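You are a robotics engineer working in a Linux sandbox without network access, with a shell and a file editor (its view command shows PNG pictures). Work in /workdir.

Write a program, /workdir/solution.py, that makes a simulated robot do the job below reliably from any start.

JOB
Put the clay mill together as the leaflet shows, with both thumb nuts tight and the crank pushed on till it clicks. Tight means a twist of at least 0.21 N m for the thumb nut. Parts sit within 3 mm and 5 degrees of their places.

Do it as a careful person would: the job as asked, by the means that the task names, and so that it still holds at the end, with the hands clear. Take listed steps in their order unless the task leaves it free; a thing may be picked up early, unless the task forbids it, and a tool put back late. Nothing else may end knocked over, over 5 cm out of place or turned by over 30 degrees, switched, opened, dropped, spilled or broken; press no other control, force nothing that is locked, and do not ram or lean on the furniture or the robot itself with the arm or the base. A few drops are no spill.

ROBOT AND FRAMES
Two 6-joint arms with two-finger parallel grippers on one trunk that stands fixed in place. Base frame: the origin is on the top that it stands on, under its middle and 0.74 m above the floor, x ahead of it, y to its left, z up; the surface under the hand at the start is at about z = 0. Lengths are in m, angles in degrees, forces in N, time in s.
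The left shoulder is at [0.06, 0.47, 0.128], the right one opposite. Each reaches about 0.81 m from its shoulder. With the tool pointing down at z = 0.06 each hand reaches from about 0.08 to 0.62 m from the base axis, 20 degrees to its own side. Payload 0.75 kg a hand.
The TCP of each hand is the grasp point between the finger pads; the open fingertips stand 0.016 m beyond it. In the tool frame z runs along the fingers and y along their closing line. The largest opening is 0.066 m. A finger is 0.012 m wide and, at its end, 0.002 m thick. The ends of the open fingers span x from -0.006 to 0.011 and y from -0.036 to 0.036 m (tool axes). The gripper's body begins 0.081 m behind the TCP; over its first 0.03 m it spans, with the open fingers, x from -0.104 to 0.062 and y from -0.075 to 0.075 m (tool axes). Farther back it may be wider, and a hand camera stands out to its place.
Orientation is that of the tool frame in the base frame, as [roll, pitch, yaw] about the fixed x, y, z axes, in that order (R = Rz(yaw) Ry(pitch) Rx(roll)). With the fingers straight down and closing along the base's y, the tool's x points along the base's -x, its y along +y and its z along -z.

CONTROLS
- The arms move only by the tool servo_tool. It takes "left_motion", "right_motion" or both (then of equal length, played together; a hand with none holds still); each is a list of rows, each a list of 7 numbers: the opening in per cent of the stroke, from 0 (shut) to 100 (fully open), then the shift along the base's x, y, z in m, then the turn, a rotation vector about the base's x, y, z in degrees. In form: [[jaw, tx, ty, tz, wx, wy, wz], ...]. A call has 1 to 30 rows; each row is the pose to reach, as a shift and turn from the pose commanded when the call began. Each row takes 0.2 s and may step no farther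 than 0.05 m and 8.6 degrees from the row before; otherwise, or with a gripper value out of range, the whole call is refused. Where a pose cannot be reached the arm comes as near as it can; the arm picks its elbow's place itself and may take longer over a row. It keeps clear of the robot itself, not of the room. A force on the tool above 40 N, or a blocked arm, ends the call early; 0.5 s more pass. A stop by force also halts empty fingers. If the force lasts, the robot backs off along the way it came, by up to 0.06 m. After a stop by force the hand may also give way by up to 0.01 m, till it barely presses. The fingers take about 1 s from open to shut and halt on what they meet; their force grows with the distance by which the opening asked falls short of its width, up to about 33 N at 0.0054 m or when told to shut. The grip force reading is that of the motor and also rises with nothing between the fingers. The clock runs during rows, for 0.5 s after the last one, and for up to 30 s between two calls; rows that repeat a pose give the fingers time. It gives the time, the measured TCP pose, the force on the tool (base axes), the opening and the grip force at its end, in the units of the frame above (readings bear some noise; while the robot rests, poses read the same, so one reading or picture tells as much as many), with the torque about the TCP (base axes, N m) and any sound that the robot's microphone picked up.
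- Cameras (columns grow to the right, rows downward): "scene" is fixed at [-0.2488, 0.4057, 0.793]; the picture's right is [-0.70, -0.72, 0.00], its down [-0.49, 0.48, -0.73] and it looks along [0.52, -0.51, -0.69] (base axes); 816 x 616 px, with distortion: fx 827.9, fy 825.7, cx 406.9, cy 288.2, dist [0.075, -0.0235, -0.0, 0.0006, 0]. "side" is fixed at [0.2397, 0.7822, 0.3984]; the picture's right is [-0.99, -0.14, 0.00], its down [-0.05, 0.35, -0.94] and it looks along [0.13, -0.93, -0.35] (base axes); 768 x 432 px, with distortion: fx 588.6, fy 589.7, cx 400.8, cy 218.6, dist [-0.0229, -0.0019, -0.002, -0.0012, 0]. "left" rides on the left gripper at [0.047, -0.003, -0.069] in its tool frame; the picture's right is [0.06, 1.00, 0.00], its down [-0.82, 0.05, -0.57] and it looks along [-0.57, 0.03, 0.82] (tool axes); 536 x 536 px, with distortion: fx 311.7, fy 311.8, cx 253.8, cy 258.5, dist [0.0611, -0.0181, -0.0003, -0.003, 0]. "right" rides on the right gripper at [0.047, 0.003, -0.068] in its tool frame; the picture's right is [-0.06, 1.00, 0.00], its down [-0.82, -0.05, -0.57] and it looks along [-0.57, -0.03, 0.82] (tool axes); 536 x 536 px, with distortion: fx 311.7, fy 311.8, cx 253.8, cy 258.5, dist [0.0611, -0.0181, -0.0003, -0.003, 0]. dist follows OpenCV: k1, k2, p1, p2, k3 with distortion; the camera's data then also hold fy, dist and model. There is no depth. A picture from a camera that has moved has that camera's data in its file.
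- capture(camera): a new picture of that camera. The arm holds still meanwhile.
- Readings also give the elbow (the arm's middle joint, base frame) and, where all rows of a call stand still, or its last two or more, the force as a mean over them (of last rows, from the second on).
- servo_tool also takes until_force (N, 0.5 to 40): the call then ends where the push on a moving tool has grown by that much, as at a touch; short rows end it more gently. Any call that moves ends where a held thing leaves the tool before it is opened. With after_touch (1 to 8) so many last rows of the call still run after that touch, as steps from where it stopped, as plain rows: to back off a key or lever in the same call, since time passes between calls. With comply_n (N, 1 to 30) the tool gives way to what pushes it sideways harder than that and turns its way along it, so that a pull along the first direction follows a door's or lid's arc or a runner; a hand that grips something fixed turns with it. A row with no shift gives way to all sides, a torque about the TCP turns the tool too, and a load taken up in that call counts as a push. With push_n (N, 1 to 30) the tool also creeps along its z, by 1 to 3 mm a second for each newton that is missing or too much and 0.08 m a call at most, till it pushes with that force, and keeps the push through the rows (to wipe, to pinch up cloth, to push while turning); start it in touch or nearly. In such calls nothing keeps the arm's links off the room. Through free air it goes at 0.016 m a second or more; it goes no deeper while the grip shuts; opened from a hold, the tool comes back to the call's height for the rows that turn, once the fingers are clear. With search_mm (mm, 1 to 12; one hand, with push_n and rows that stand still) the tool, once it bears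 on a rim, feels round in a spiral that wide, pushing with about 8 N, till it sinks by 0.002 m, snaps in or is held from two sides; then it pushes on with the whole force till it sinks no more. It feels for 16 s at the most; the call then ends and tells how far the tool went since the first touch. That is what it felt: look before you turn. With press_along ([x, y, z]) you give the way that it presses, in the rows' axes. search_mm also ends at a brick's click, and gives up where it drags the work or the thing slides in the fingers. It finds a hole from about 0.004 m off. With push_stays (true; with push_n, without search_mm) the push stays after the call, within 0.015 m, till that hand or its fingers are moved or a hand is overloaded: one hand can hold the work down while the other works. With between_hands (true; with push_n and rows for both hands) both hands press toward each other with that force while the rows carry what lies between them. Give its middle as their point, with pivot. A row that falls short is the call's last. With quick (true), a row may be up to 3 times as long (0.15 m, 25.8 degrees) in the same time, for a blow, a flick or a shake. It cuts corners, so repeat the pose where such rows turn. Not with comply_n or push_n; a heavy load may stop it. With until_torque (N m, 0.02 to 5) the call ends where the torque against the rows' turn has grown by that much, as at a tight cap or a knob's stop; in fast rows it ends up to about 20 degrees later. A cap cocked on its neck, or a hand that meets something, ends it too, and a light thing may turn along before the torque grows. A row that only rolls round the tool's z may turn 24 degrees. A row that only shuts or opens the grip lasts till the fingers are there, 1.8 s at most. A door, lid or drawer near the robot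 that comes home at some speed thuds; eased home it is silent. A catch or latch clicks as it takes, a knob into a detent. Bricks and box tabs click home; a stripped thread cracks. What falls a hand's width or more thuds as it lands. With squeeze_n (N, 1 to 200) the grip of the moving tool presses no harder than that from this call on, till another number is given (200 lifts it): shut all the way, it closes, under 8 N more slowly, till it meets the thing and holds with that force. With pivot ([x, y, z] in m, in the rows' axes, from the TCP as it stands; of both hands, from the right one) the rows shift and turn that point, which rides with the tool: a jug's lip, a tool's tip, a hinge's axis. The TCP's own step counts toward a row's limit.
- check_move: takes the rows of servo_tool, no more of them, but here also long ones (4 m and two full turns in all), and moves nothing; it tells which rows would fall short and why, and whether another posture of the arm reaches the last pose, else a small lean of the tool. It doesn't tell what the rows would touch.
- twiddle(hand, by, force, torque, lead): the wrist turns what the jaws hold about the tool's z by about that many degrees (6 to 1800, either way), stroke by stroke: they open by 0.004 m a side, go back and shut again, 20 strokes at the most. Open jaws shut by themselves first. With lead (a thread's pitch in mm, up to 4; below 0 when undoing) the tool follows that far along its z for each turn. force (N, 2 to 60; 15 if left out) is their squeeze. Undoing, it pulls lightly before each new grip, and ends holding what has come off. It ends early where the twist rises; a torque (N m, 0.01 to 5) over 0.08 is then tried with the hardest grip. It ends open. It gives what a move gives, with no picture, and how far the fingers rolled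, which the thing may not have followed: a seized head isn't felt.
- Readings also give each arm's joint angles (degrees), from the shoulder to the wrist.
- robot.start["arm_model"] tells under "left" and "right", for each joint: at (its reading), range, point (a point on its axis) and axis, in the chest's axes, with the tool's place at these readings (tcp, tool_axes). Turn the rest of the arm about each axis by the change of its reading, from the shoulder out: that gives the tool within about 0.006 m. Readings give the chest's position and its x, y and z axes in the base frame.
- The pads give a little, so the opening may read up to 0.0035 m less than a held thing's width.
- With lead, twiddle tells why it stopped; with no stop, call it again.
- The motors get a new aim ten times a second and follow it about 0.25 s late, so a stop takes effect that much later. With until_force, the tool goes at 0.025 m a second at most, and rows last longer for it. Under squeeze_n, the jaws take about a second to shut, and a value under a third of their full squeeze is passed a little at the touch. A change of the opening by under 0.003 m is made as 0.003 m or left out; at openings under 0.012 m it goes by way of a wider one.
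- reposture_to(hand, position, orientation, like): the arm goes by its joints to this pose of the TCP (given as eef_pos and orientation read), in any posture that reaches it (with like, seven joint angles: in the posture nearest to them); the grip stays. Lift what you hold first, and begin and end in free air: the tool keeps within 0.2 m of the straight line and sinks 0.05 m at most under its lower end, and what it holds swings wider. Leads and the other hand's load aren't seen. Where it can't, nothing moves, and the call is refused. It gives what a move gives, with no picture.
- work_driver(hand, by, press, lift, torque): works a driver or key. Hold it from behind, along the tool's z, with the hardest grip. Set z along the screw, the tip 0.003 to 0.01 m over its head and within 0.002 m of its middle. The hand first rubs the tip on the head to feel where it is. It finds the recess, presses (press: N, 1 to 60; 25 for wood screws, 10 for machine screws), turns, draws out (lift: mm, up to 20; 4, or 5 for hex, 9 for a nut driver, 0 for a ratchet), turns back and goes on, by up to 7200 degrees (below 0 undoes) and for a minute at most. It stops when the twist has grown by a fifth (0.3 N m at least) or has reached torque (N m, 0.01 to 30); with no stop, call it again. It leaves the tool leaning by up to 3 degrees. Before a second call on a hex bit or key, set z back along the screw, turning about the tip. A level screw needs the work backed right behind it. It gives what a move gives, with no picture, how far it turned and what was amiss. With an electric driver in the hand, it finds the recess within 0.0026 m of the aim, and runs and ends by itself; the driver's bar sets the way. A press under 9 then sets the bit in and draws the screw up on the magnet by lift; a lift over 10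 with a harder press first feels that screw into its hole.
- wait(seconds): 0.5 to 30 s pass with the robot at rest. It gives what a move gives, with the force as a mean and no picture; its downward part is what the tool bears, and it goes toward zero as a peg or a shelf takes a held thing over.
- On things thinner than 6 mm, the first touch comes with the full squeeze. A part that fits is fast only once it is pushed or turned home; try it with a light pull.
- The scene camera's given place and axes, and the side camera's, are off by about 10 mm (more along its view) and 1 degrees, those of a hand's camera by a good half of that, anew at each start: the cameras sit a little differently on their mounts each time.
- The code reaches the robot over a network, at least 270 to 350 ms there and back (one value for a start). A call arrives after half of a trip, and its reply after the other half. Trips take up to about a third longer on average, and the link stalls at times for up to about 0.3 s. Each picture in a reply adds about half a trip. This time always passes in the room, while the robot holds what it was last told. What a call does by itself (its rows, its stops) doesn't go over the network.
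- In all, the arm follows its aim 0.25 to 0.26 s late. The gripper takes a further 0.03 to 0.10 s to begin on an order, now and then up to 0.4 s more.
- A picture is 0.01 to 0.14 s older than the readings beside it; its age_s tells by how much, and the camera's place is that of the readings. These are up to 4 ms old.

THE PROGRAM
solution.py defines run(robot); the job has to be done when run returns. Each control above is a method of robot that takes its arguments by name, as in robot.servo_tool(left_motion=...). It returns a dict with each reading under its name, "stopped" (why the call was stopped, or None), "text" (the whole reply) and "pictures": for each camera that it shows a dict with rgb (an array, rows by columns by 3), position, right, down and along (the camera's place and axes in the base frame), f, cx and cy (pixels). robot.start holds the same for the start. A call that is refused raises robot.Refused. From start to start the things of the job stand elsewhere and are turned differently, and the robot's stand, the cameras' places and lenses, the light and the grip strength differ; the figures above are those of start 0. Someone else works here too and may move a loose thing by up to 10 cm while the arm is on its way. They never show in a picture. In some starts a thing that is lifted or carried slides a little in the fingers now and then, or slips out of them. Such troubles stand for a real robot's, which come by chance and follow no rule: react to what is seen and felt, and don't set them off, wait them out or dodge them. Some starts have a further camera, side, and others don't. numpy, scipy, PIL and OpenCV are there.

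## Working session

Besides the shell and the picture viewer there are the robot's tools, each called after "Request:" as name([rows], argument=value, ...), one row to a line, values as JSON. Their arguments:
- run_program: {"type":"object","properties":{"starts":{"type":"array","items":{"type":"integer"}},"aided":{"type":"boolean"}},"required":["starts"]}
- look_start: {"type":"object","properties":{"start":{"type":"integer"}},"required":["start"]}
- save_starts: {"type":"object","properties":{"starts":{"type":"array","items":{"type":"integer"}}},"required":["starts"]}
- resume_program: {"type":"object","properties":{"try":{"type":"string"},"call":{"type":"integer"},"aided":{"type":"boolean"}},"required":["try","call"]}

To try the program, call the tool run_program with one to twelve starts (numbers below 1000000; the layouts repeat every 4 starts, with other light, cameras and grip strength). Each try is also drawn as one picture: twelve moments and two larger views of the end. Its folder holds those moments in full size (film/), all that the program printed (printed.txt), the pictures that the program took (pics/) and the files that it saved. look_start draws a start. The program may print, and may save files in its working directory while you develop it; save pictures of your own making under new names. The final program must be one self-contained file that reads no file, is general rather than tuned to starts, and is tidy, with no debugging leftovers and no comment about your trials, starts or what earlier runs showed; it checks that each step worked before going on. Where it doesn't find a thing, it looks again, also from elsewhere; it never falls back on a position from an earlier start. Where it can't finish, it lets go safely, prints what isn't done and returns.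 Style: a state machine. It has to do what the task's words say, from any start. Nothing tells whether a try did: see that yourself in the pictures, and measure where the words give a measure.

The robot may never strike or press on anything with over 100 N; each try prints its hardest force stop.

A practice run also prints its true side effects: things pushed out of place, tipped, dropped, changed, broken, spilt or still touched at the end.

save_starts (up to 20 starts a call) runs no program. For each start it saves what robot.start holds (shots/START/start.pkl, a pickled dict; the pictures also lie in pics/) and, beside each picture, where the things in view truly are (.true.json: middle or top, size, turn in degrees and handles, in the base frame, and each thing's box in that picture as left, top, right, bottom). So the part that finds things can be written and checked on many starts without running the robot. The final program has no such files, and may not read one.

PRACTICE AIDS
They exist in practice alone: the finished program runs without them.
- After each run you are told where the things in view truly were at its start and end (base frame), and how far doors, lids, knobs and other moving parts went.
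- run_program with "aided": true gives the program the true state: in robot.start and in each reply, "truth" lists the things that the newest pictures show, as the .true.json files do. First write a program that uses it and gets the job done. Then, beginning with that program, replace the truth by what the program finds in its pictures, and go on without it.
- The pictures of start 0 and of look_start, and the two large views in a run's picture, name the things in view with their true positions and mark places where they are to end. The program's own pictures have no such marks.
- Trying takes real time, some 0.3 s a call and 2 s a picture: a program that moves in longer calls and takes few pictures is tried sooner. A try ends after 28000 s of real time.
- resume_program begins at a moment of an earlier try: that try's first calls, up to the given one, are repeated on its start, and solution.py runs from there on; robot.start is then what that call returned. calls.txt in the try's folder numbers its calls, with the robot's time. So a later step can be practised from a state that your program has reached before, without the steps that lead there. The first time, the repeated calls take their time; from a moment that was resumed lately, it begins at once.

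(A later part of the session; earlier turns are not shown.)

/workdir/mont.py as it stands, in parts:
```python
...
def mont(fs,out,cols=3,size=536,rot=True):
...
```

```bash
cd /workdir && ls -la . src runs && cat xlib.py && cat src/a_geom.py
```

```text
.:
total 168
drwxr-xr-x  8 agent agent 4096 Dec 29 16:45 .
drwxr-xr-x 22 root  root  4096 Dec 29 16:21 ..
-rw-r--r--  1 agent agent 2193 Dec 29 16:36 ba.py
-rw-r--r--  1 agent agent  310 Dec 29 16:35 crop.py
-rw-r--r--  1 agent agent  789 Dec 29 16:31 ex1.py
-rw-r--r--  1 agent agent 1829 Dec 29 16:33 ex2.py
-rw-r--r--  1 agent agent 1094 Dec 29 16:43 ex3.py
-rw-r--r--  1 agent agent  749 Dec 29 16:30 geo.py
-rw-r--r--  1 agent agent 3744 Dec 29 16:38 joint.py
-rw-r--r--  1 agent agent 1816 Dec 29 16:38 m1.pkl
-rw-r--r--  1 agent agent 2114 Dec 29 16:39 m2.pkl
-rw-r--r--  1 agent agent 9543 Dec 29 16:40 m3.pkl
-rw-r--r--  1 agent agent 9600 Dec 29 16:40 m4.pkl
-rw-r--r--  1 agent agent 9593 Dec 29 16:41 m5.pkl
-rw-r--r--  1 agent agent 9593 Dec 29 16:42 m6.pkl
-rw-r--r--  1 agent agent  647 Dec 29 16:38 meas1.py
-rw-r--r--  1 agent agent  766 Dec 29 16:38 meas2.py
-rw-r--r--  1 agent agent 2104 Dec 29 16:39 meas3.py
-rw-r--r--  1 agent agent 1471 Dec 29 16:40 meas4.py
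-rw-r--r--  1 agent agent 1691 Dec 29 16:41 meas5.py
-rw-r--r--  1 agent agent 1306 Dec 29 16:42 meas6.py
-rw-r--r--  1 agent agent  833 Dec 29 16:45 meas7.py
-rw-r--r--  1 agent agent  870 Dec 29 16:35 mont.py
drwxr-xr-x  2 agent agent 4096 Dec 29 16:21 pics
-rw-r--r--  1 agent agent 5335 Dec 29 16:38 pm.py
drwxr-xr-x  7 agent agent 4096 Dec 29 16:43 runs
drwxr-xr-x 10 agent agent 4096 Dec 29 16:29 shots
-rw-r--r--  1 agent agent 4553 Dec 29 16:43 solution.py
drwxr-xr-x  2 agent agent 4096 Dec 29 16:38 src
drwxr-xr-x  3 agent agent 4096 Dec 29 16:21 start0
drwxr-xr-x  2 agent agent 4096 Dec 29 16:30 v
-rw-r--r--  1 agent agent 3459 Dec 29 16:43 xlib.py

runs:
total 28
drwxr-xr-x 7 agent agent 4096 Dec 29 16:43 .
drwxr-xr-x 8 agent agent 4096 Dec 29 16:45 ..
drwxr-xr-x 4 agent agent 4096 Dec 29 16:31 002_start0
drwxr-xr-x 4 agent agent 4096 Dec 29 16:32 003_start0
drwxr-xr-x 4 agent agent 4096 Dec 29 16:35 004_start1
drwxr-xr-x 3 agent agent 4096 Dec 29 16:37 005_start2
drwxr-xr-x 4 agent agent 4096 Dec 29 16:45 006_start1

src:
total 20
drwxr-xr-x 2 agent agent 4096 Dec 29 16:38 .
drwxr-xr-x 8 agent agent 4096 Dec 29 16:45 ..
-rw-r--r-- 1 agent agent 8290 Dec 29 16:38 a_geom.py
import numpy as np, os, sys, time, pickle
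from scipy.spatial.transform import Rotation as Rot
np.set_printoptions(precision=4,suppress=True,linewidth=200)
DOWN=np.diag([-1.,1,-1])
def rz(a): return Rot.from_euler('z',a,degrees=True).as_matrix()
def ry(a): return Rot.from_euler('y',a,degrees=True).as_matrix()
def rx(a): return Rot.from_euler('x',a,degrees=True).as_matrix()
def rv(R): return Rot.from_matrix(R).as_rotvec(degrees=True)
def mat(v): return Rot.from_rotvec(v,degrees=True).as_matrix()
CAMP=np.array([0.047,0,-0.0685]); CAMA=np.array([-0.57,0,0.82])
class Arm:
    def __init__(s,robot,side):
        s.r=robot;s.side=side;s.read(robot.start);s.cp=s.p.copy();s.cR=s.R.copy();s.jaw=100
    def read(s,d):
        s.d=d;s.p=np.array(d[s.side+'_eef_pos']);s.R=Rot.from_euler('xyz',d[s.side+'_orientation'],degrees=True).as_matrix()
    def go(s,p,R,jaw=None,step=0.03,astep=7,hold=0,**kw):
        jaw=s.jaw if jaw is None else jaw
        p=np.array(p,float)
        dp=p-s.cp;dr=rv(R@s.cR.T)
        n=int(max(1,np.ceil(np.linalg.norm(dp)/step),np.ceil(np.linalg.norm(dr)/astep)))
        if n+hold>30:
            s.go(s.cp+dp/2,mat(dr/2)@s.cR,jaw,step,astep); return s.go(p,R,jaw,step,astep,hold,**kw)
        rows=[[jaw,*(dp*min(k,n)/n),*(dr*min(k,n)/n)] for k in range(1,n+1+hold)]
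        d=getattr(s.r,'servo_tool')(**{s.side+'_motion':[[float(x) for x in r] for r in rows]},**kw)
        s.read(d);s.cp=p;s.cR=R;s.jaw=jaw
        print(s.side,'t',d['time'],'cmd',p,'err',(s.p-p)*1000,rv(s.R@R.T),'F',d[s.side+'_contact_force'],'w',d[s.side+'_gripper_width'],d['stopped'],list(d['pictures']))
        extra=[l for l in d['text'].split('\n') if not l.startswith(('time','left_','right_','chest'))]
        extra=[l for l in extra if 'allow a turn' not in l and 'so far' not in l]
        if extra: print('   ',extra)
        if d['stopped'] or np.linalg.norm(s.p-p)>0.03:
            s.cp=s.p.copy();s.cR=s.R.copy();print('RESYNC')
        return d
    def look(s,target,R,dist,**kw):
        p=np.array(target)-R@(CAMP+CAMA*dist)
        s.go(p,R,**kw)
        return s.r.capture(camera=s.side)
def ik(side,p,R):
    S=np.array([0.06,0.47 if side=='left' else -0.47,0.128])
    W=np.array(p)-0.1997*R[:,2]-S
    r=np.hypot(W[0],W[1]);d=np.linalg.norm(W);a,b=0.30584,0.3
    if d>a+b-0.004: return None
    th=np.degrees(np.arctan2(r,W[2]));al=np.degrees(np.arccos((a*a+d*d-b*b)/(2*a*d)));be=np.degrees(np.arccos((b*b+d*d-a*a)/(2*b*d)))
    j2=th-al-11.2;fa=th+be;az=np.degrees(np.arctan2(W[1],W[0]))
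    f=rz(az)@ry(fa)
    t=f.T@R
    j6=np.degrees(np.arccos(t[2,2]));j5=np.degrees(np.arctan2(t[1,2],t[0,2]))
    g=(rz(j5)@ry(j6)).T@t
    j7=np.degrees(np.arctan2(g[1,0],g[0,0]))
    return np.array([az,j2,fa-j2,j5,j6,j7])
def ok(side,p,R):
    j=ik(side,p,R)
    return j is not None and j[1]<68 and j[4]<124 and abs(j[5])<172
def tcp_for(target,R,dist): return np.array(target)-R@(CAMP+CAMA*dist)

class Log:
    def __init__(s,r):
        s.r=r;s.start=r.start;s.Refused=r.Refused;s.log=[('start',{},{k:v for k,v in r.start.items() if k!='pictures'},None)];s.n=0
    def __getattr__(s,name):
        def f(**kw):
            d=getattr(s.r,name)(**kw);fn=None
            if name=='capture': fn=sorted(x for x in os.listdir('pics') if x.endswith('.png'))[-1][:-4]
            s.log.append((name,kw,{k:v for k,v in d.items() if k!='pictures'},fn))
            pickle.dump(s.log,open('log.pkl','wb'))
            return d
        return f
import cv2
import numpy as np
from scipy.optimize import least_squares
from scipy.spatial import cKDTree
from scipy.spatial.transform import Rotation

cv2.setNumThreads(1)


# ---------------------------------------------------------------------------
# Poses: 4 x 4 matrices, lengths in mm, angles in degrees
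# ---------------------------------------------------------------------------

def turn(vector):
    return Rotation.from_rotvec(np.array(vector, float), degrees=True).as_matrix()


def turn_of(matrix):
    return Rotation.from_matrix(matrix[:3, :3]).as_rotvec(degrees=True)


def pose(place=(0, 0, 0), rotation=None):
    out = np.eye(4)
    out[:3, 3] = place
    if rotation is not None:
        out[:3, :3] = rotation
    return out


def shift(x=0.0, y=0.0, z=0.0):
    return pose((x, y, z))


def spin(x=0.0, y=0.0, z=0.0):
    return pose(rotation=turn((x, y, z)))


def inverse(frame):
    return pose(-frame[:3, :3].T @ frame[:3, 3], frame[:3, :3].T)


def apply(frame, points):
    return np.asarray(points, float) @ frame[:3, :3].T + frame[:3, 3]


def nudged(frame, step):
    """The frame shifted by step[:3] and turned about its origin by step[3:]."""
    return pose(frame[:3, 3] + step[:3], turn(step[3:]) @ frame[:3, :3])


def difference(frame, reference):
    """The step that nudges the reference onto the frame."""
    return np.r_[frame[:3, 3] - reference[:3, 3], turn_of(frame[:3, :3] @ reference[:3, :3].T)]


def unit(vectors):
    vectors = np.asarray(vectors, float)
    return vectors / (np.linalg.norm(vectors, axis=-1, keepdims=True) + 1e-12)


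def yaw_of(frame):
    return np.degrees(np.arctan2(frame[1, 0], frame[0, 0]))


def wrapped(angle, period=360.0):
    return (angle + period / 2) % period - period / 2


# ---------------------------------------------------------------------------
# Shapes: sampled edges to match in pictures, convex hulls to hide them
# ---------------------------------------------------------------------------

class Shape:
    """A rigid thing as short pieces of edge and as a union of convex hulls."""

    def __init__(self):
        self.rows = []
        self.hulls = []

    def edge(self, start, end, face_a, face_b, paint, radius=0.0, smooth=False):
        """A straight edge between two faces, rounded by the radius."""
        start, end = np.array(start, float), np.array(end, float)
        length = np.linalg.norm(end - start)
        count = max(1, int(round(length)))
        face_a, face_b = unit(face_a), unit(face_b)
        core = -radius * (face_a + face_b) / (1 + face_a @ face_b)
        for k in range(count):
            point = start + (end - start) * (k + 0.5) / count + core
            self.rows.append([*point, *unit(end - start), *face_a, *face_b, radius,
                              length / count, PAINTS.index(paint), 2 if smooth else 0])

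    def arc(self, frame, radius, paint, cap, span=(0, 360), hollow=False, rounding=0.0):
        """A rim round the frame's z axis; its flat face looks along cap * z."""
        count = max(6, int(np.radians(span[1] - span[0]) * radius * 1.3))
        angles = np.radians(np.linspace(span[0], span[1], count + 1))
        points = apply(frame, radius * np.c_[np.cos(angles), np.sin(angles), 0 * angles])
            wall = ((a + b) / 2 - frame[:3, 3]) * (-1 if hollow else 1)
            self.edge(a, b, cap * frame[:3, 2], wall, paint, rounding)
            if hollow:
                self.rows[-1][-1] = 3

    def hull(self, frame, outline, low, high, inset=0.3):
        """The hull of a convex outline (anticlockwise) drawn from low to high."""
        outline = np.array(outline, float)
        sides = np.roll(outline, -1, 0) - outline
        normals = np.r_[unit(np.c_[sides[:, 1], -sides[:, 0], 0 * sides[:, 0]]), [[0, 0, 1], [0, 0, -1]]]
        offsets = np.r_[np.sum(normals[:-2, :2] * outline, 1), high, -low] - inset
        normals = normals @ frame[:3, :3].T
        corners = apply(frame, [[*p, z] for p in outline for z in (low, high)])
        self.hulls.append((normals, offsets + normals @ frame[:3, 3], corners))

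    def box(self, low, high, paint, rounding=0.0, frame=np.eye(4), foot=True):
        (x0, y0, z0), (x1, y1, z1) = np.minimum(low, high), np.maximum(low, high)
        outline = [(x0, y0), (x1, y0), (x1, y1), (x0, y1)]
        self.hull(frame, outline, z0, z1, 0.3 + 0.45 * rounding)
        if paint is None:
            return
        walls = np.array([[0, -1, 0], [1, 0, 0], [0, 1, 0], [-1, 0, 0]]) @ frame[:3, :3].T
        up = frame[:3, 2]
        for k in range(4):
            a, b = outline[k], outline[(k + 1) % 4]
            a0, b0, a1, b1 = apply(frame, [(*a, z0), (*b, z0), (*a, z1), (*b, z1)])
            trim = unit(b1 - a1) * rounding
            self.edge(a1 + trim, b1 - trim, up, walls[k], paint, rounding)
            self.edge(a0 + up * rounding, a1 - up * rounding, walls[k - 1], walls[k], paint, rounding)
            if foot:
                self.edge(a0 + trim, b0 - trim, -up, walls[k], paint, rounding)

    def rod(self, frame, radius, low, high, paint, rims=(True, True), rounding=0.0):
        """A cylinder round the frame's z axis."""
        angles = np.arange(12) * np.pi / 6
        self.hull(frame, radius * np.c_[np.cos(angles), np.sin(angles)], low, high, 0.3 + 0.45 * rounding)
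        count = max(1, int(high - low - 2 * rounding))
        for z in low + rounding + (high - low - 2 * rounding) * (np.arange(count) + 0.5) / count:
            for side in (1, -1):
                self.rows.append([*apply(frame, (0, 0, z)), *(side * frame[:3, 2]), 0, 0, 0, 0, 0, 0,
                                  radius, 1.0, PAINTS.index(paint), 1])
        for drawn, z, cap in zip(rims, (low, high), (-1, 1)):
            if drawn:
                self.arc(frame @ shift(z=z), radius, paint, cap, rounding=rounding)

    def finish(self):
        rows = np.array(self.rows, float).reshape(-1, 16)
        self.core, self.along = rows[:, 0:3], rows[:, 3:6]
        self.face_a, self.face_b = rows[:, 6:9], rows[:, 9:12]
        self.radius, self.length = rows[:, 12], rows[:, 13]
        self.paint, self.kind = rows[:, 14].astype(int), rows[:, 15].astype(int)
        self.rank = (np.arange(len(rows)) * 0.41421356) % 1
        self.corners = np.vstack([hull[2] for hull in self.hulls])
        self.middle = (self.corners.min(0) + self.corners.max(0)) / 2
        return self

    def outline(self, eye):
        """The edge pieces that face the eye: index, point, outward way, and whether it is a contour."""
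        sight = unit(eye - self.core)
        front_a = np.sum(self.face_a * sight, 1) > 0
        front_b = np.sum(self.face_b * sight, 1) > 0
        middle = unit(self.face_a + self.face_b)
        across = unit(np.cross(self.along, sight))
        flip = (np.sum(across * middle, 1) < 0) & (self.kind != 1)
        across[flip] *= -1
        contour = (front_a != front_b) | (self.kind == 1)
        crease = front_a & front_b & (self.kind != 2)
        points = self.core + self.radius[:, None] * np.where(contour[:, None], across, middle)
        index = np.flatnonzero(contour | crease)
        return index, points[index], across[index], contour[index]

    def hides(self, eye, points):
        """Which points lie behind this shape as seen from the eye."""
        hidden = np.zeros(len(points), bool)
        rays = points - eye
        lengths = np.linalg.norm(rays, axis=1)
        for normals, offsets, corners in self.hulls:
            centre = corners.mean(0)
            reach = np.linalg.norm(corners - centre, axis=1).max()
            nearest = np.clip(rays @ (centre - eye) / lengths ** 2, 0, 1)
            near = np.flatnonzero(~hidden & (np.linalg.norm(eye + rays * nearest[:, None] - centre, axis=1) < reach))
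            if len(near):
                rate = rays[near] @ normals.T
                rate[np.abs(rate) < 1e-9] = 1e-9
                share = (offsets - normals @ eye) / rate
                enter = np.where(rate < 0, share, 0).max(1)
                leave = np.where(rate > 0, share, 1).min(1)
                hidden[near] = np.maximum(enter, 0) < np.minimum(leave, 1)
        return hidden


PAINTS = ["teal", "steel", "brass", "white", "orange", "black", "red", "finger"]
```

```bash
cd /workdir && cat pm.py joint.py geo.py mont.py crop.py ex3.py
```

```text
# parametric models for measuring
exec(open('/workdir/src/a_geom.py').read())
import json
ALONG_Y=spin(x=-90)
D=dict(px0=-60,px1=60,py=90,pz=10,pr=2.0,sx0=-50,sx1=50,sy=80,sr=4,sz=11,tx=21,ty=80,tw=8,td=8,tz=135,sill=40,tr=1.0,stud=156,pin=146,pinr=4,gx=-45,gy=40,gr=8,gz=80,gpz=88,gpr=2.5)
def frame_shape(q):
    g=type('o',(),q);s=Shape()
    s.box((g.px0,-g.py,0),(g.px1,g.py,g.pz),'teal',g.pr)
    for sy in (1,-1):
        for x in (g.sx0,g.sx1): s.arc(shift(x,sy*g.sy,g.sz),g.sr,'steel',1)
        y=sy*g.ty
        s.box((-g.tx-g.tw,y-g.td,g.pz),(g.tx+g.tw,y+g.td,g.sill),None)
        for sx,top in ((-1,g.stud),(1,g.pin)):
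            x=sx*g.tx
            s.box((x-g.tw,y-g.td,g.sill),(x+g.tw,y+g.td,g.tz),'teal',g.tr,foot=False)
            s.rod(shift(x,y),g.pinr,g.tz,top,'steel',(False,True),1.0)
            for k in (1,-1):
                s.edge((x+sx*g.tw,y+k*g.td,g.pz),(x+sx*g.tw,y+k*g.td,g.sill),(sx,0,0),(0,k,0),'teal',g.tr)
        for k in (1,-1):
            s.edge((-g.tx+g.tw,y+k*g.td,g.sill),(g.tx-g.tw,y+k*g.td,g.sill),(0,0,1),(0,k,0),'teal',g.tr)
        s.rod(shift(g.gx,sy*g.gy),g.gr,g.pz,g.gz,'teal',(False,True),0.7)
        s.rod(shift(g.gx,sy*g.gy),g.gpr,g.gz,g.gpz,'steel',(False,True),0.6)
    return s.finish()
def bearing_shape(q,paint):
    g=type('o',(),q);s=Shape()
    L,W,H,a,b=g.L,g.W,g.H,g.web,g.slot
    for sx in (1,-1):
        gr=max(g.rt,g.rb)
        s.box((sx*gr,-W,0),(sx*a,W,H),None)
        for sy in (1,-1):
            s.box((sx*a*0.9,sy*b,0),(sx*L,sy*W,H),None)
            s.edge((sx*L,sy*W,0),(sx*L,sy*W,H),(sx,0,0),(0,sy,0),paint)
            s.edge((sx*L,sy*b,0),(sx*L,sy*b,H),(sx,0,0),(0,-sy,0),paint)
            for z,up,r in ((0,-1,g.rb),(H,1,g.rt)):
                n=(0,0,up)
                s.edge((sx*r,sy*W,z),(sx*L,sy*W,z),n,(0,sy,0),paint)
                s.edge((sx*L,sy*b,z),(sx*L,sy*W,z),n,(sx,0,0),paint)
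                s.edge((sx*a,sy*b,z),(sx*L,sy*b,z),n,(0,-sy,0),paint)
        for z,up,r in ((0,-1,g.rb),(H,1,g.rt)):
            s.edge((sx*a,-b,z),(sx*a,b,z),(0,0,up),(sx,0,0),paint)
            if r>1: s.edge((sx*r,-W,z),(sx*r,W,z),(0,0,up),(-sx,0,0),paint)
    s.box((-a,-W,g.rb),(a,W,H-g.rt),None)
    for sy in (1,-1):
        if g.rt>1: s.arc(shift(0,sy*W,H)@ALONG_Y,g.rt,paint,sy,(0,180),hollow=True)
        if g.rb>1: s.arc(shift(0,sy*W,0)@ALONG_Y,g.rb,paint,sy,(180,360),hollow=True)
    return s.finish()
def bar_shape(q):
    g=type('o',(),q);s=Shape()
    s.box((-g.L,-g.W,0),(g.L,g.W,g.H),'steel',0.3)
    for x in (g.h,-g.h): s.arc(shift(x,0,g.H),g.r,'steel',1,hollow=True)
    return s.finish()
def nut_shape(q):
    g=type('o',(),q);s=Shape()
    s.rod(np.eye(4),g.R,0,g.H,'black'); s.arc(shift(z=g.H),g.r,'black',1,hollow=True)
    return s.finish()
class Pic:
        c=json.load(open(path+'.json'));s.name=path
        s.bgr=cv2.imread(path+'.png');s.f=np.array([c['f'],c['fy']]);s.c=np.array([c['cx'],c['cy']]);s.d=c['dist']
        R=np.array([c['right'],c['down'],c['along']]).T
        s.T=pose(np.array(c['position'])*1000,Rotation.from_matrix(R).as_matrix())
        s.lab=cv2.GaussianBlur(np.sqrt(s.bgr.astype(np.float32)/255+0.01),(0,0),0.6)
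    def proj(s,X):
        x=X[:,:2]/np.maximum(X[:,2:],1);r2=np.minimum((x*x).sum(1,keepdims=True),2.5);k1,k2,p1,p2,k3=s.d
        u,v=x[:,:1],x[:,1:]
        return (x*(1+k1*r2+k2*r2*r2)+np.c_[2*p1*u*v+p2*(r2+2*u*u),p1*(r2+2*v*v)+2*p2*u*v])*s.f+s.c
def samples(pic,Tc,items,step=3.):
    out=[]
    for k,(sh,T) in enumerate(items):
        M=inverse(Tc)@T;eye=inverse(M)[:3,3]
        i,P,ac,con=sh.outline(eye)
        X=apply(M,P);uv=pic.proj(X);t=pic.proj(apply(M,P+sh.along[i]*0.2))-uv
        keep=(X[:,2]>15)&(uv>6).all(1)&(uv<np.array(pic.bgr.shape[1::-1])-7).all(1)&(sh.rank[i]<np.linalg.norm(t,axis=1)*5*sh.length[i]/step)
        i,P,uv,t,con=i[keep],P[keep],uv[keep],t[keep],con[keep]
        W=apply(T,P);vis=np.ones(len(P),bool)
        for s2,T2 in items:
            iv=inverse(T2);vis&=~s2.hides(apply(iv,Tc[:3,3]),apply(iv,W))
        t=unit(t)
        out.append((i[vis],P[vis],uv[vis],np.c_[-t[:,1],t[:,0]][vis],con[vis]))
    return out
def draw(pic,Tc,items,k=2):
    im=cv2.resize(pic.bgr,None,fx=k,fy=k,interpolation=cv2.INTER_CUBIC)
    for i,P,uv,n,con in samples(pic,Tc,items):
        for p,c in zip(uv,con):
            cv2.circle(im,(int((p[0]*k+(k-1)/2)*16),int((p[1]*k+(k-1)/2)*16)),12,(0,255,255) if c else (255,0,255),-1,cv2.LINE_AA,4)
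    return cv2.rotate(im,cv2.ROTATE_180)
def peaks(pic,uv,n,R,sig):
    s=np.arange(-R-1,R+1.01,0.5);t=np.c_[n[:,1],-n[:,0]];prof=0
    for k in (-1.5,0,1.5):
        g=(uv+k*t)[:,None]+s[None,:,None]*n[:,None]
        prof=prof+cv2.remap(pic.lab,g.astype(np.float32),None,cv2.INTER_CUBIC,borderMode=cv2.BORDER_REPLICATE)/3
    d=prof[:,2:]-prof[:,:-2];m=d.mean(2,keepdims=True)
    e=np.sqrt(m[...,0]**2+6*((d-m)**2).mean(2));s=s[1:-1]
    pk=(e[:,1:-1]>=e[:,2:])&(e[:,1:-1]>e[:,:-2])
    sc=pk*np.minimum(e[:,1:-1],0.04)*np.exp(-0.5*(s[1:-1]/sig)**2)
    j=sc.argmax(1)+1;a=np.arange(len(uv));l,c,r=e[a,j-1],e[a,j],e[a,j+1]
    off=s[j]+0.25*(l-r)/np.minimum(l-2*c+r,-1e-9)
    w=np.clip((c-0.006)/0.02,0,1)*(sc.max(1)>0)
    prof=prof.mean(2); w*=np.minimum(prof[a,np.maximum(j-4,0)],prof[a,np.minimum(j+6,prof.shape[1]-1)])>pic.dark
    return np.clip(off,-R,R),w
Pic.dark=0.0
from pm import *
import pickle,copy
np.set_printoptions(precision=2,suppress=True,linewidth=200)
def joint(Q,build,objs,pics,CT,vis,Qprior,sched,camsig=None,log=True):
    """Q: {kind:{param:val}}; objs: list of dict(kind,T,T0,sig); vis(name)->obj indices"""
    keys=[(k,p) for k in Q for p in Q[k] if Qprior.get((k,p),(0,3))[1]>0]
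    Q0=copy.deepcopy(Q);nq=len(keys);no=len(objs);names=list(pics)
    for R,sig in sched:
        S={k:build[k](Q[k]) for k in Q}
        dS={}
        for k,p in keys:
            q=dict(Q[k]);q[p]+=1e-4;s=build[k](q)
            dS[k,p]=((s.core-S[k].core)/1e-4,(s.radius-S[k].radius)/1e-4) if s.core.shape==S[k].core.shape else (0*S[k].core,0*S[k].radius)
        N=nq+6*no+6*len(names);H=np.zeros((N,N));b=np.zeros(N);rs={}
        for ci,n in enumerate(names):
            pic=pics[n];Tc=CT[n];ids=vis(n);rr=[]
            for oi,(i,P,uv,nr,con) in zip(ids,samples(pic,Tc,[(S[objs[o]['kind']],objs[o]['T']) for o in ids])):
                if len(i)<3: continue
                ob=objs[oi];sh=S[ob['kind']]
                off,w=peaks(pic,uv,nr,R,sig)
                W=apply(ob['T'],P);iv=inverse(Tc)
                G=np.stack([((pic.proj(apply(iv,W+e*0.01))-uv)*nr).sum(1)/0.01 for e in np.eye(3)],1)
                J=np.zeros((len(i),N));Gl=G@ob['T'][:3,:3]
                for j,(k,p) in enumerate(keys):
                    if k==ob['kind']:
                        J[:,j]=((dS[k,p][0][i]+dS[k,p][1][i,None]*unit(P-sh.core[i]))*Gl).sum(1)
                J[:,nq+6*oi:nq+6*oi+6]=np.c_[G,np.radians(np.cross(W-ob['T'][:3,3],G))]
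                c=nq+6*no+6*ci
                J[:,c:c+6]=-np.c_[G,np.radians(np.cross(W-Tc[:3,3],G))]
                w=w*np.where(con,1,0.5)/(1+(off/(sig*0.6))**2)
                H+=J.T@(J*w[:,None]);b+=J.T@(w*off);rr+=list(off[w>0.1])
            rs[n]=np.median(np.abs(rr)) if rr else 9
            c=nq+6*no+6*ci;H[c:c+6,c:c+6]+=np.eye(6)*0.02
            if camsig is not None and n in camsig:
                T0,sg=camsig[n];H[c:c+6,c:c+6]+=np.diag(1/np.array(sg)**2);b[c:c+6]+=difference(T0,Tc)/np.array(sg)**2
        for j,(k,p) in enumerate(keys):
            m,s=Qprior.get((k,p),(Q[k][p],3));H[j,j]+=1/s**2;b[j]+=(m-Q[k][p])/s**2
        for oi,ob in enumerate(objs):
            c=nq+6*oi;H[c:c+6,c:c+6]+=np.diag(1/np.array(ob['sig'])**2);b[c:c+6]+=difference(ob['T0'],ob['T'])/np.array(ob['sig'])**2
        x=np.linalg.solve(H,b)
        for j,(k,p) in enumerate(keys): Q[k][p]+=x[j]
        for oi,ob in enumerate(objs): ob['T']=nudged(ob['T'],x[nq+6*oi:nq+6*oi+6])
        for ci,n in enumerate(names): CT[n]=nudged(CT[n],x[nq+6*no+6*ci:][:6])
    if log:
        print({n:round(float(v),2) for n,v in rs.items()})
        for k in Q: print(k,{p:round(float(v),2) for p,v in Q[k].items()})
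def coarse(pic,Tc,items,R=30):
    gx=cv2.Sobel(cv2.GaussianBlur(pic.lab,(0,0),1.),cv2.CV_32F,1,0)/8;gy=cv2.Sobel(cv2.GaussianBlur(pic.lab,(0,0),1.),cv2.CV_32F,0,1)/8
    E=[]
    for k in range(8):
        a=k*np.pi/8;e=np.linalg.norm(gx*np.cos(a)+gy*np.sin(a),axis=2)-np.linalg.norm(gy*np.cos(a)-gx*np.sin(a),axis=2)
        E.append(np.pad(cv2.GaussianBlur(np.clip(e,0,0.04),(0,0),1.5).astype(np.float32),R))
    best=(-1,)
    for roll in (-3,-1.5,0,1.5,3):
      for dz in (-12,-6,0,6,12):
        T=Tc@shift(z=dz)@spin(z=roll);sm=samples(pic,T,items,5)
        uv=np.vstack([s[2] for s in sm]).round().astype(int);n=np.vstack([s[3] for s in sm]);o=np.round(np.arctan2(n[:,1],n[:,0])/np.pi*8).astype(int)%8
        A=sum(E[k][v:v+2*R+1,u:u+2*R+1] for (u,v),k in zip(uv,o))/len(uv)
        v,u=np.unravel_index(A.argmax(),A.shape)
        if A.max()>best[0]: best=(A.max(),T@spin(x=np.degrees((v-R)/312/1.1),y=-np.degrees((u-R)/312/1.1)))
    return best[1]
import numpy as np, cv2, json, pickle
def cam(path):
    c=json.load(open(path)); return c
def KD(c):
    return np.array([[c['f'],0,c['cx']],[0,c.get('fy',c['f']),c['cy']],[0,0,1.]]), np.array(c.get('dist',[0]*5),float)
def ray(c,uv):
    K,D=KD(c)
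    p=cv2.undistortPoints(np.array(uv,float).reshape(-1,1,2),K,D).reshape(-1,2)
    R=np.array([c['right'],c['down'],c['along']],float)
    d=np.c_[p,np.ones(len(p))]@R
    return np.array(c['position'],float), d/np.linalg.norm(d,axis=1,keepdims=True)
def onz(c,uv,z=0):
    o,d=ray(c,uv); return o+d*((z-o[2])/d[:,2])[:,None]
def tri(obs):
    A=np.zeros((3,3));b=np.zeros(3)
    for c,uv in obs:
        o,d=ray(c,[uv]);d=d[0];M=np.eye(3)-np.outer(d,d);A+=M;b+=M@o
    return np.linalg.solve(A,b)
import cv2,glob,numpy as np,sys,os
def mont(fs,out,cols=3,size=536,rot=True):
    ims=[]
    for f in fs:
        im=cv2.imread(f)
        if rot and ('left' in f or 'right' in f): im=cv2.rotate(im,cv2.ROTATE_180)
        im=cv2.resize(im,(size,size),interpolation=cv2.INTER_AREA if size<im.shape[0] else cv2.INTER_CUBIC)
        cv2.putText(im,os.path.basename(f)[:-4],(5,18),0,0.6,(0,255,255),2)
        ims.append(im)
    while len(ims)%cols: ims.append(ims[0]*0)
    cv2.imwrite(out,np.vstack([np.hstack(ims[i:i+cols]) for i in range(0,len(ims),cols)]))
if __name__=='__main__':
    fs=sorted(glob.glob(sys.argv[1]+'/pics/*.png'))
    fs=[f for f in fs if not os.path.basename(f).startswith('000')]
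    print(len(fs))
    mont(fs[int(sys.argv[2]):int(sys.argv[3])],sys.argv[4],int(sys.argv[5]) if len(sys.argv)>5 else 3,int(sys.argv[6]) if len(sys.argv)>6 else 536)
import cv2,numpy as np,sys
def crop(f,x,y,w,out=800,gamma=1.0,rot=True):
    im=cv2.imread(f)
    if rot: im=cv2.rotate(im,cv2.ROTATE_180)
    k=out/w
    M=np.array([[k,0,out/2-k*x],[0,k,out/2-k*y]])
    c=cv2.warpAffine(im,M,(out,out),flags=cv2.INTER_CUBIC)
    return (255*(c/255.)**gamma).astype(np.uint8)
def run(robot):
    robot=Log(robot)
    L=Arm(robot,'left');Rr=Arm(robot,'right')
    for A,p in ((L,[0.42,0.42,0.12]),(Rr,[0.42,-0.48,0.12])):
        A.go(p,DOWN)
        for j in (100,75,50,25,0):
            A.go(p,DOWN,j,hold=5);robot.capture(camera=A.side)
        A.go([p[0],p[1],0.25],DOWN,100)
    Rr.go([0.37,-0.05,0.22],DOWN,60)
    R=rz(-90)@ry(-55)@DOWN
    L.go([0.37,0.25,0.25],R)
    L.go(tcp_for([0.37,-0.05,0.29],R,0.24),R)
    for yaw in (0,45,90,135,180):
        Rr.go([0.37,-0.05,0.22],rz(yaw)@DOWN,hold=2);robot.capture(camera='left')
    for yaw in (180,90,0):
        Rr.go([0.37,-0.05,0.27],rz(yaw)@DOWN,hold=2);robot.capture(camera='left')
    L.go([0.3,0.35,0.25],DOWN)
    p=np.array([0.27,-0.09,0.20])
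    Rr.go(p,DOWN,45,hold=3);robot.capture(camera='right')
    for ax in range(3):
        for st in (0.5,0.5,0.5,1,1,1,1,-0.5,-0.5,-1,-1,-1,-1,-1,-2,-2,3):
            p[ax]+=st/1000
            Rr.go(p.copy(),DOWN,hold=1);robot.capture(camera='right')
    for k in range(3):
        d=robot.wait(seconds=1.0);print(d['right_eef_pos'],d['right_contact_force'])
```

View /workdir/start0/pics/000_scene.png

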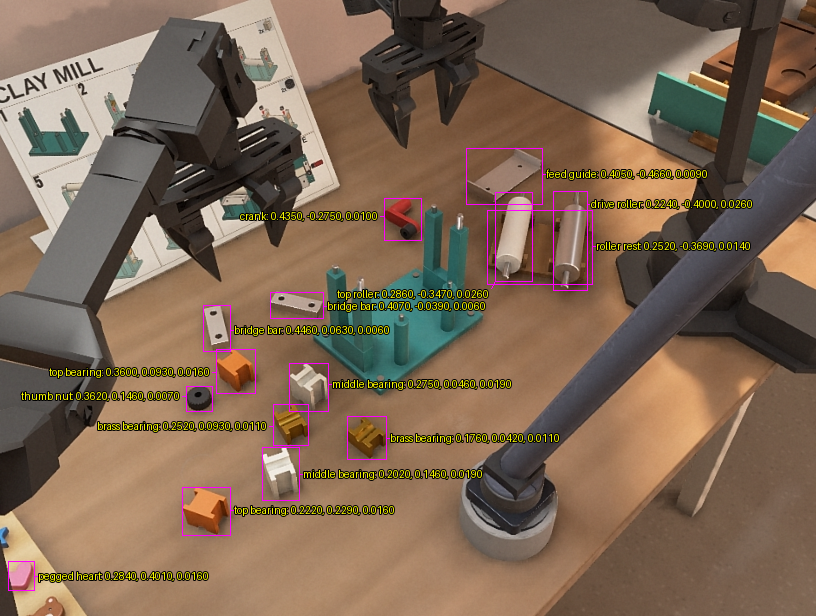

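```bash
cd /workdir && export OPENBLAS_NUM_THREADS=1 && ls runs/006_start1/pics | grep png | head -30 && python3 -c "
from mont import *
r='runs/006_start1/pics/'
mont([r+x+'.png' for x in ['003_left','009_left','014_left','037_left','042_left','039_left']],'v/a.png')
"; cat shots/0/pics/000_scene.true.json | head -60
```

```text
000_left.png
000_right.png
000_scene.png
000_side.png
003_left.png
006_left.png
009_left.png
011_left.png
014_left.png
019_right.png
021_right.png
024_right.png
026_right.png
029_right.png
037_left.png
039_left.png
042_left.png
045_left.png
047_left.png
049_left.png
052_left.png
054_left.png
059_right.png
061_right.png
063_right.png
066_right.png
068_right.png
070_right.png
073_right.png
075_right.png
{"time_s": 0.0, "things": [{"name": "brass bearing", "centre": [0.176, 0.042, 0.011], "size": [0.027, 0.036, 0.022], "yaw": -87.0, "tilt": 0, "foot_top_z": [0.0, 0.022], "box": [347, 416, 386, 459]}, {"name": "middle bearing", "centre": [0.275, 0.046, 0.019], "size": [0.027, 0.036, 0.038], "yaw": -86.0, "tilt": 0, "foot_top_z": [0.0, 0.038], "box": [289, 363, 328, 411]}, {"name": "top bearing", "centre": [0.222, 0.229, 0.016], "size": [0.027, 0.036, 0.032], "yaw": -65.0, "tilt": 0, "foot_top_z": [0.0, 0.032], "box": [182, 487, 230, 535]}, {"name": "bridge bar", "centre": [0.407, -0.039, 0.006], "size": [0.022, 0.068, 0.012], "yaw": -61.0, "tilt": 0, "foot_top_z": [0.0, 0.012], "box": [270, 292, 323, 318]}, {"name": "brass bearing", "centre": [0.252, 0.093, 0.011], "size": [0.027, 0.036, 0.022], "yaw": -103.0, "tilt": 0, "foot_top_z": [0.0, 0.022], "box": [273, 404, 308, 445]}, {"name": "middle bearing", "centre": [0.202, 0.146, 0.019], "size": [0.027, 0.036, 0.038], "yaw": -111.0, "tilt": 0, "foot_top_z": [0.0, 0.038], "box": [262, 447, 299, 500]},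 {"name": "top bearing", "centre": [0.36, 0.093, 0.016], "size": [0.027, 0.036, 0.032], "yaw": -87.0, "tilt": 0, "foot_top_z": [0.0, 0.032], "box": [216, 349, 255, 393]}, {"name": "bridge bar", "centre": [0.446, 0.063, 0.006], "size": [0.022, 0.068, 0.012], "yaw": -116.0, "tilt": 0, "foot_top_z": [0.0, 0.012], "box": [203, 305, 230, 351]}, {"name": "drive roller", "centre": [0.224, -0.4, 0.026], "size": [0.036, 0.036, 0.216], "yaw": 33.0, "tilt": 90, "foot_top_z": [0.007, 0.045], "box": [553, 191, 587, 290]}, {"name": "top roller", "centre": [0.286, -0.347, 0.026], "size": [0.036, 0.036, 0.194], "yaw": -147.0, "tilt": 90, "foot_top_z": [0.007, 0.045], "box": [495, 192, 532, 281]}, {"name": "feed guide", "centre": [0.405, -0.466, 0.009], "size": [0.126, 0.054, 0.018], "yaw": -87.0, "tilt": 0, "foot_top_z": [0.0, 0.018], "box": [466, 148, 542, 204]}, {"name": "thumb nut", "centre": [0.362, 0.146, 0.007], "size": [0.028, 0.028, 0.014], "yaw": -82.0, "tilt": 0, "foot_top_z": [0.0, 0.014], "box": [186, 386, 212, 411]}, {"name": "thumb nut", "centre": [0.507, 0.219, 0.007], "size": [0.028, 0.028, 0.014], "yaw": -103.0, "tilt": 0, "foot_top_z": [0.0, 0.014]}, {"name": "crank", "centre": [0.435, -0.275, 0.01], "size": [0.066, 0.02, 0.062], "yaw": 6.0, "tilt": 90, "foot_top_z": [0.0, 0.02], "box": [384, 198, 421, 240]}, {"name": "roller rest", "centre": [0.252, -0.369, 0.014], "size": [0.11, 0.14, 0.027], "yaw": -57.0, "tilt": 0, "foot_top_z": [0.0, 0.027], "box": [487, 210, 592, 284]}, {"name": "pegged heart", "centre": [0.284, 0.401, 0.016], "size": [0.029, 0.024, 0.017], "yaw": -92.0, "tilt": 0, "foot_top_z": [0.007, 0.024], "box": [8, 561, 34, 590]}]}
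```

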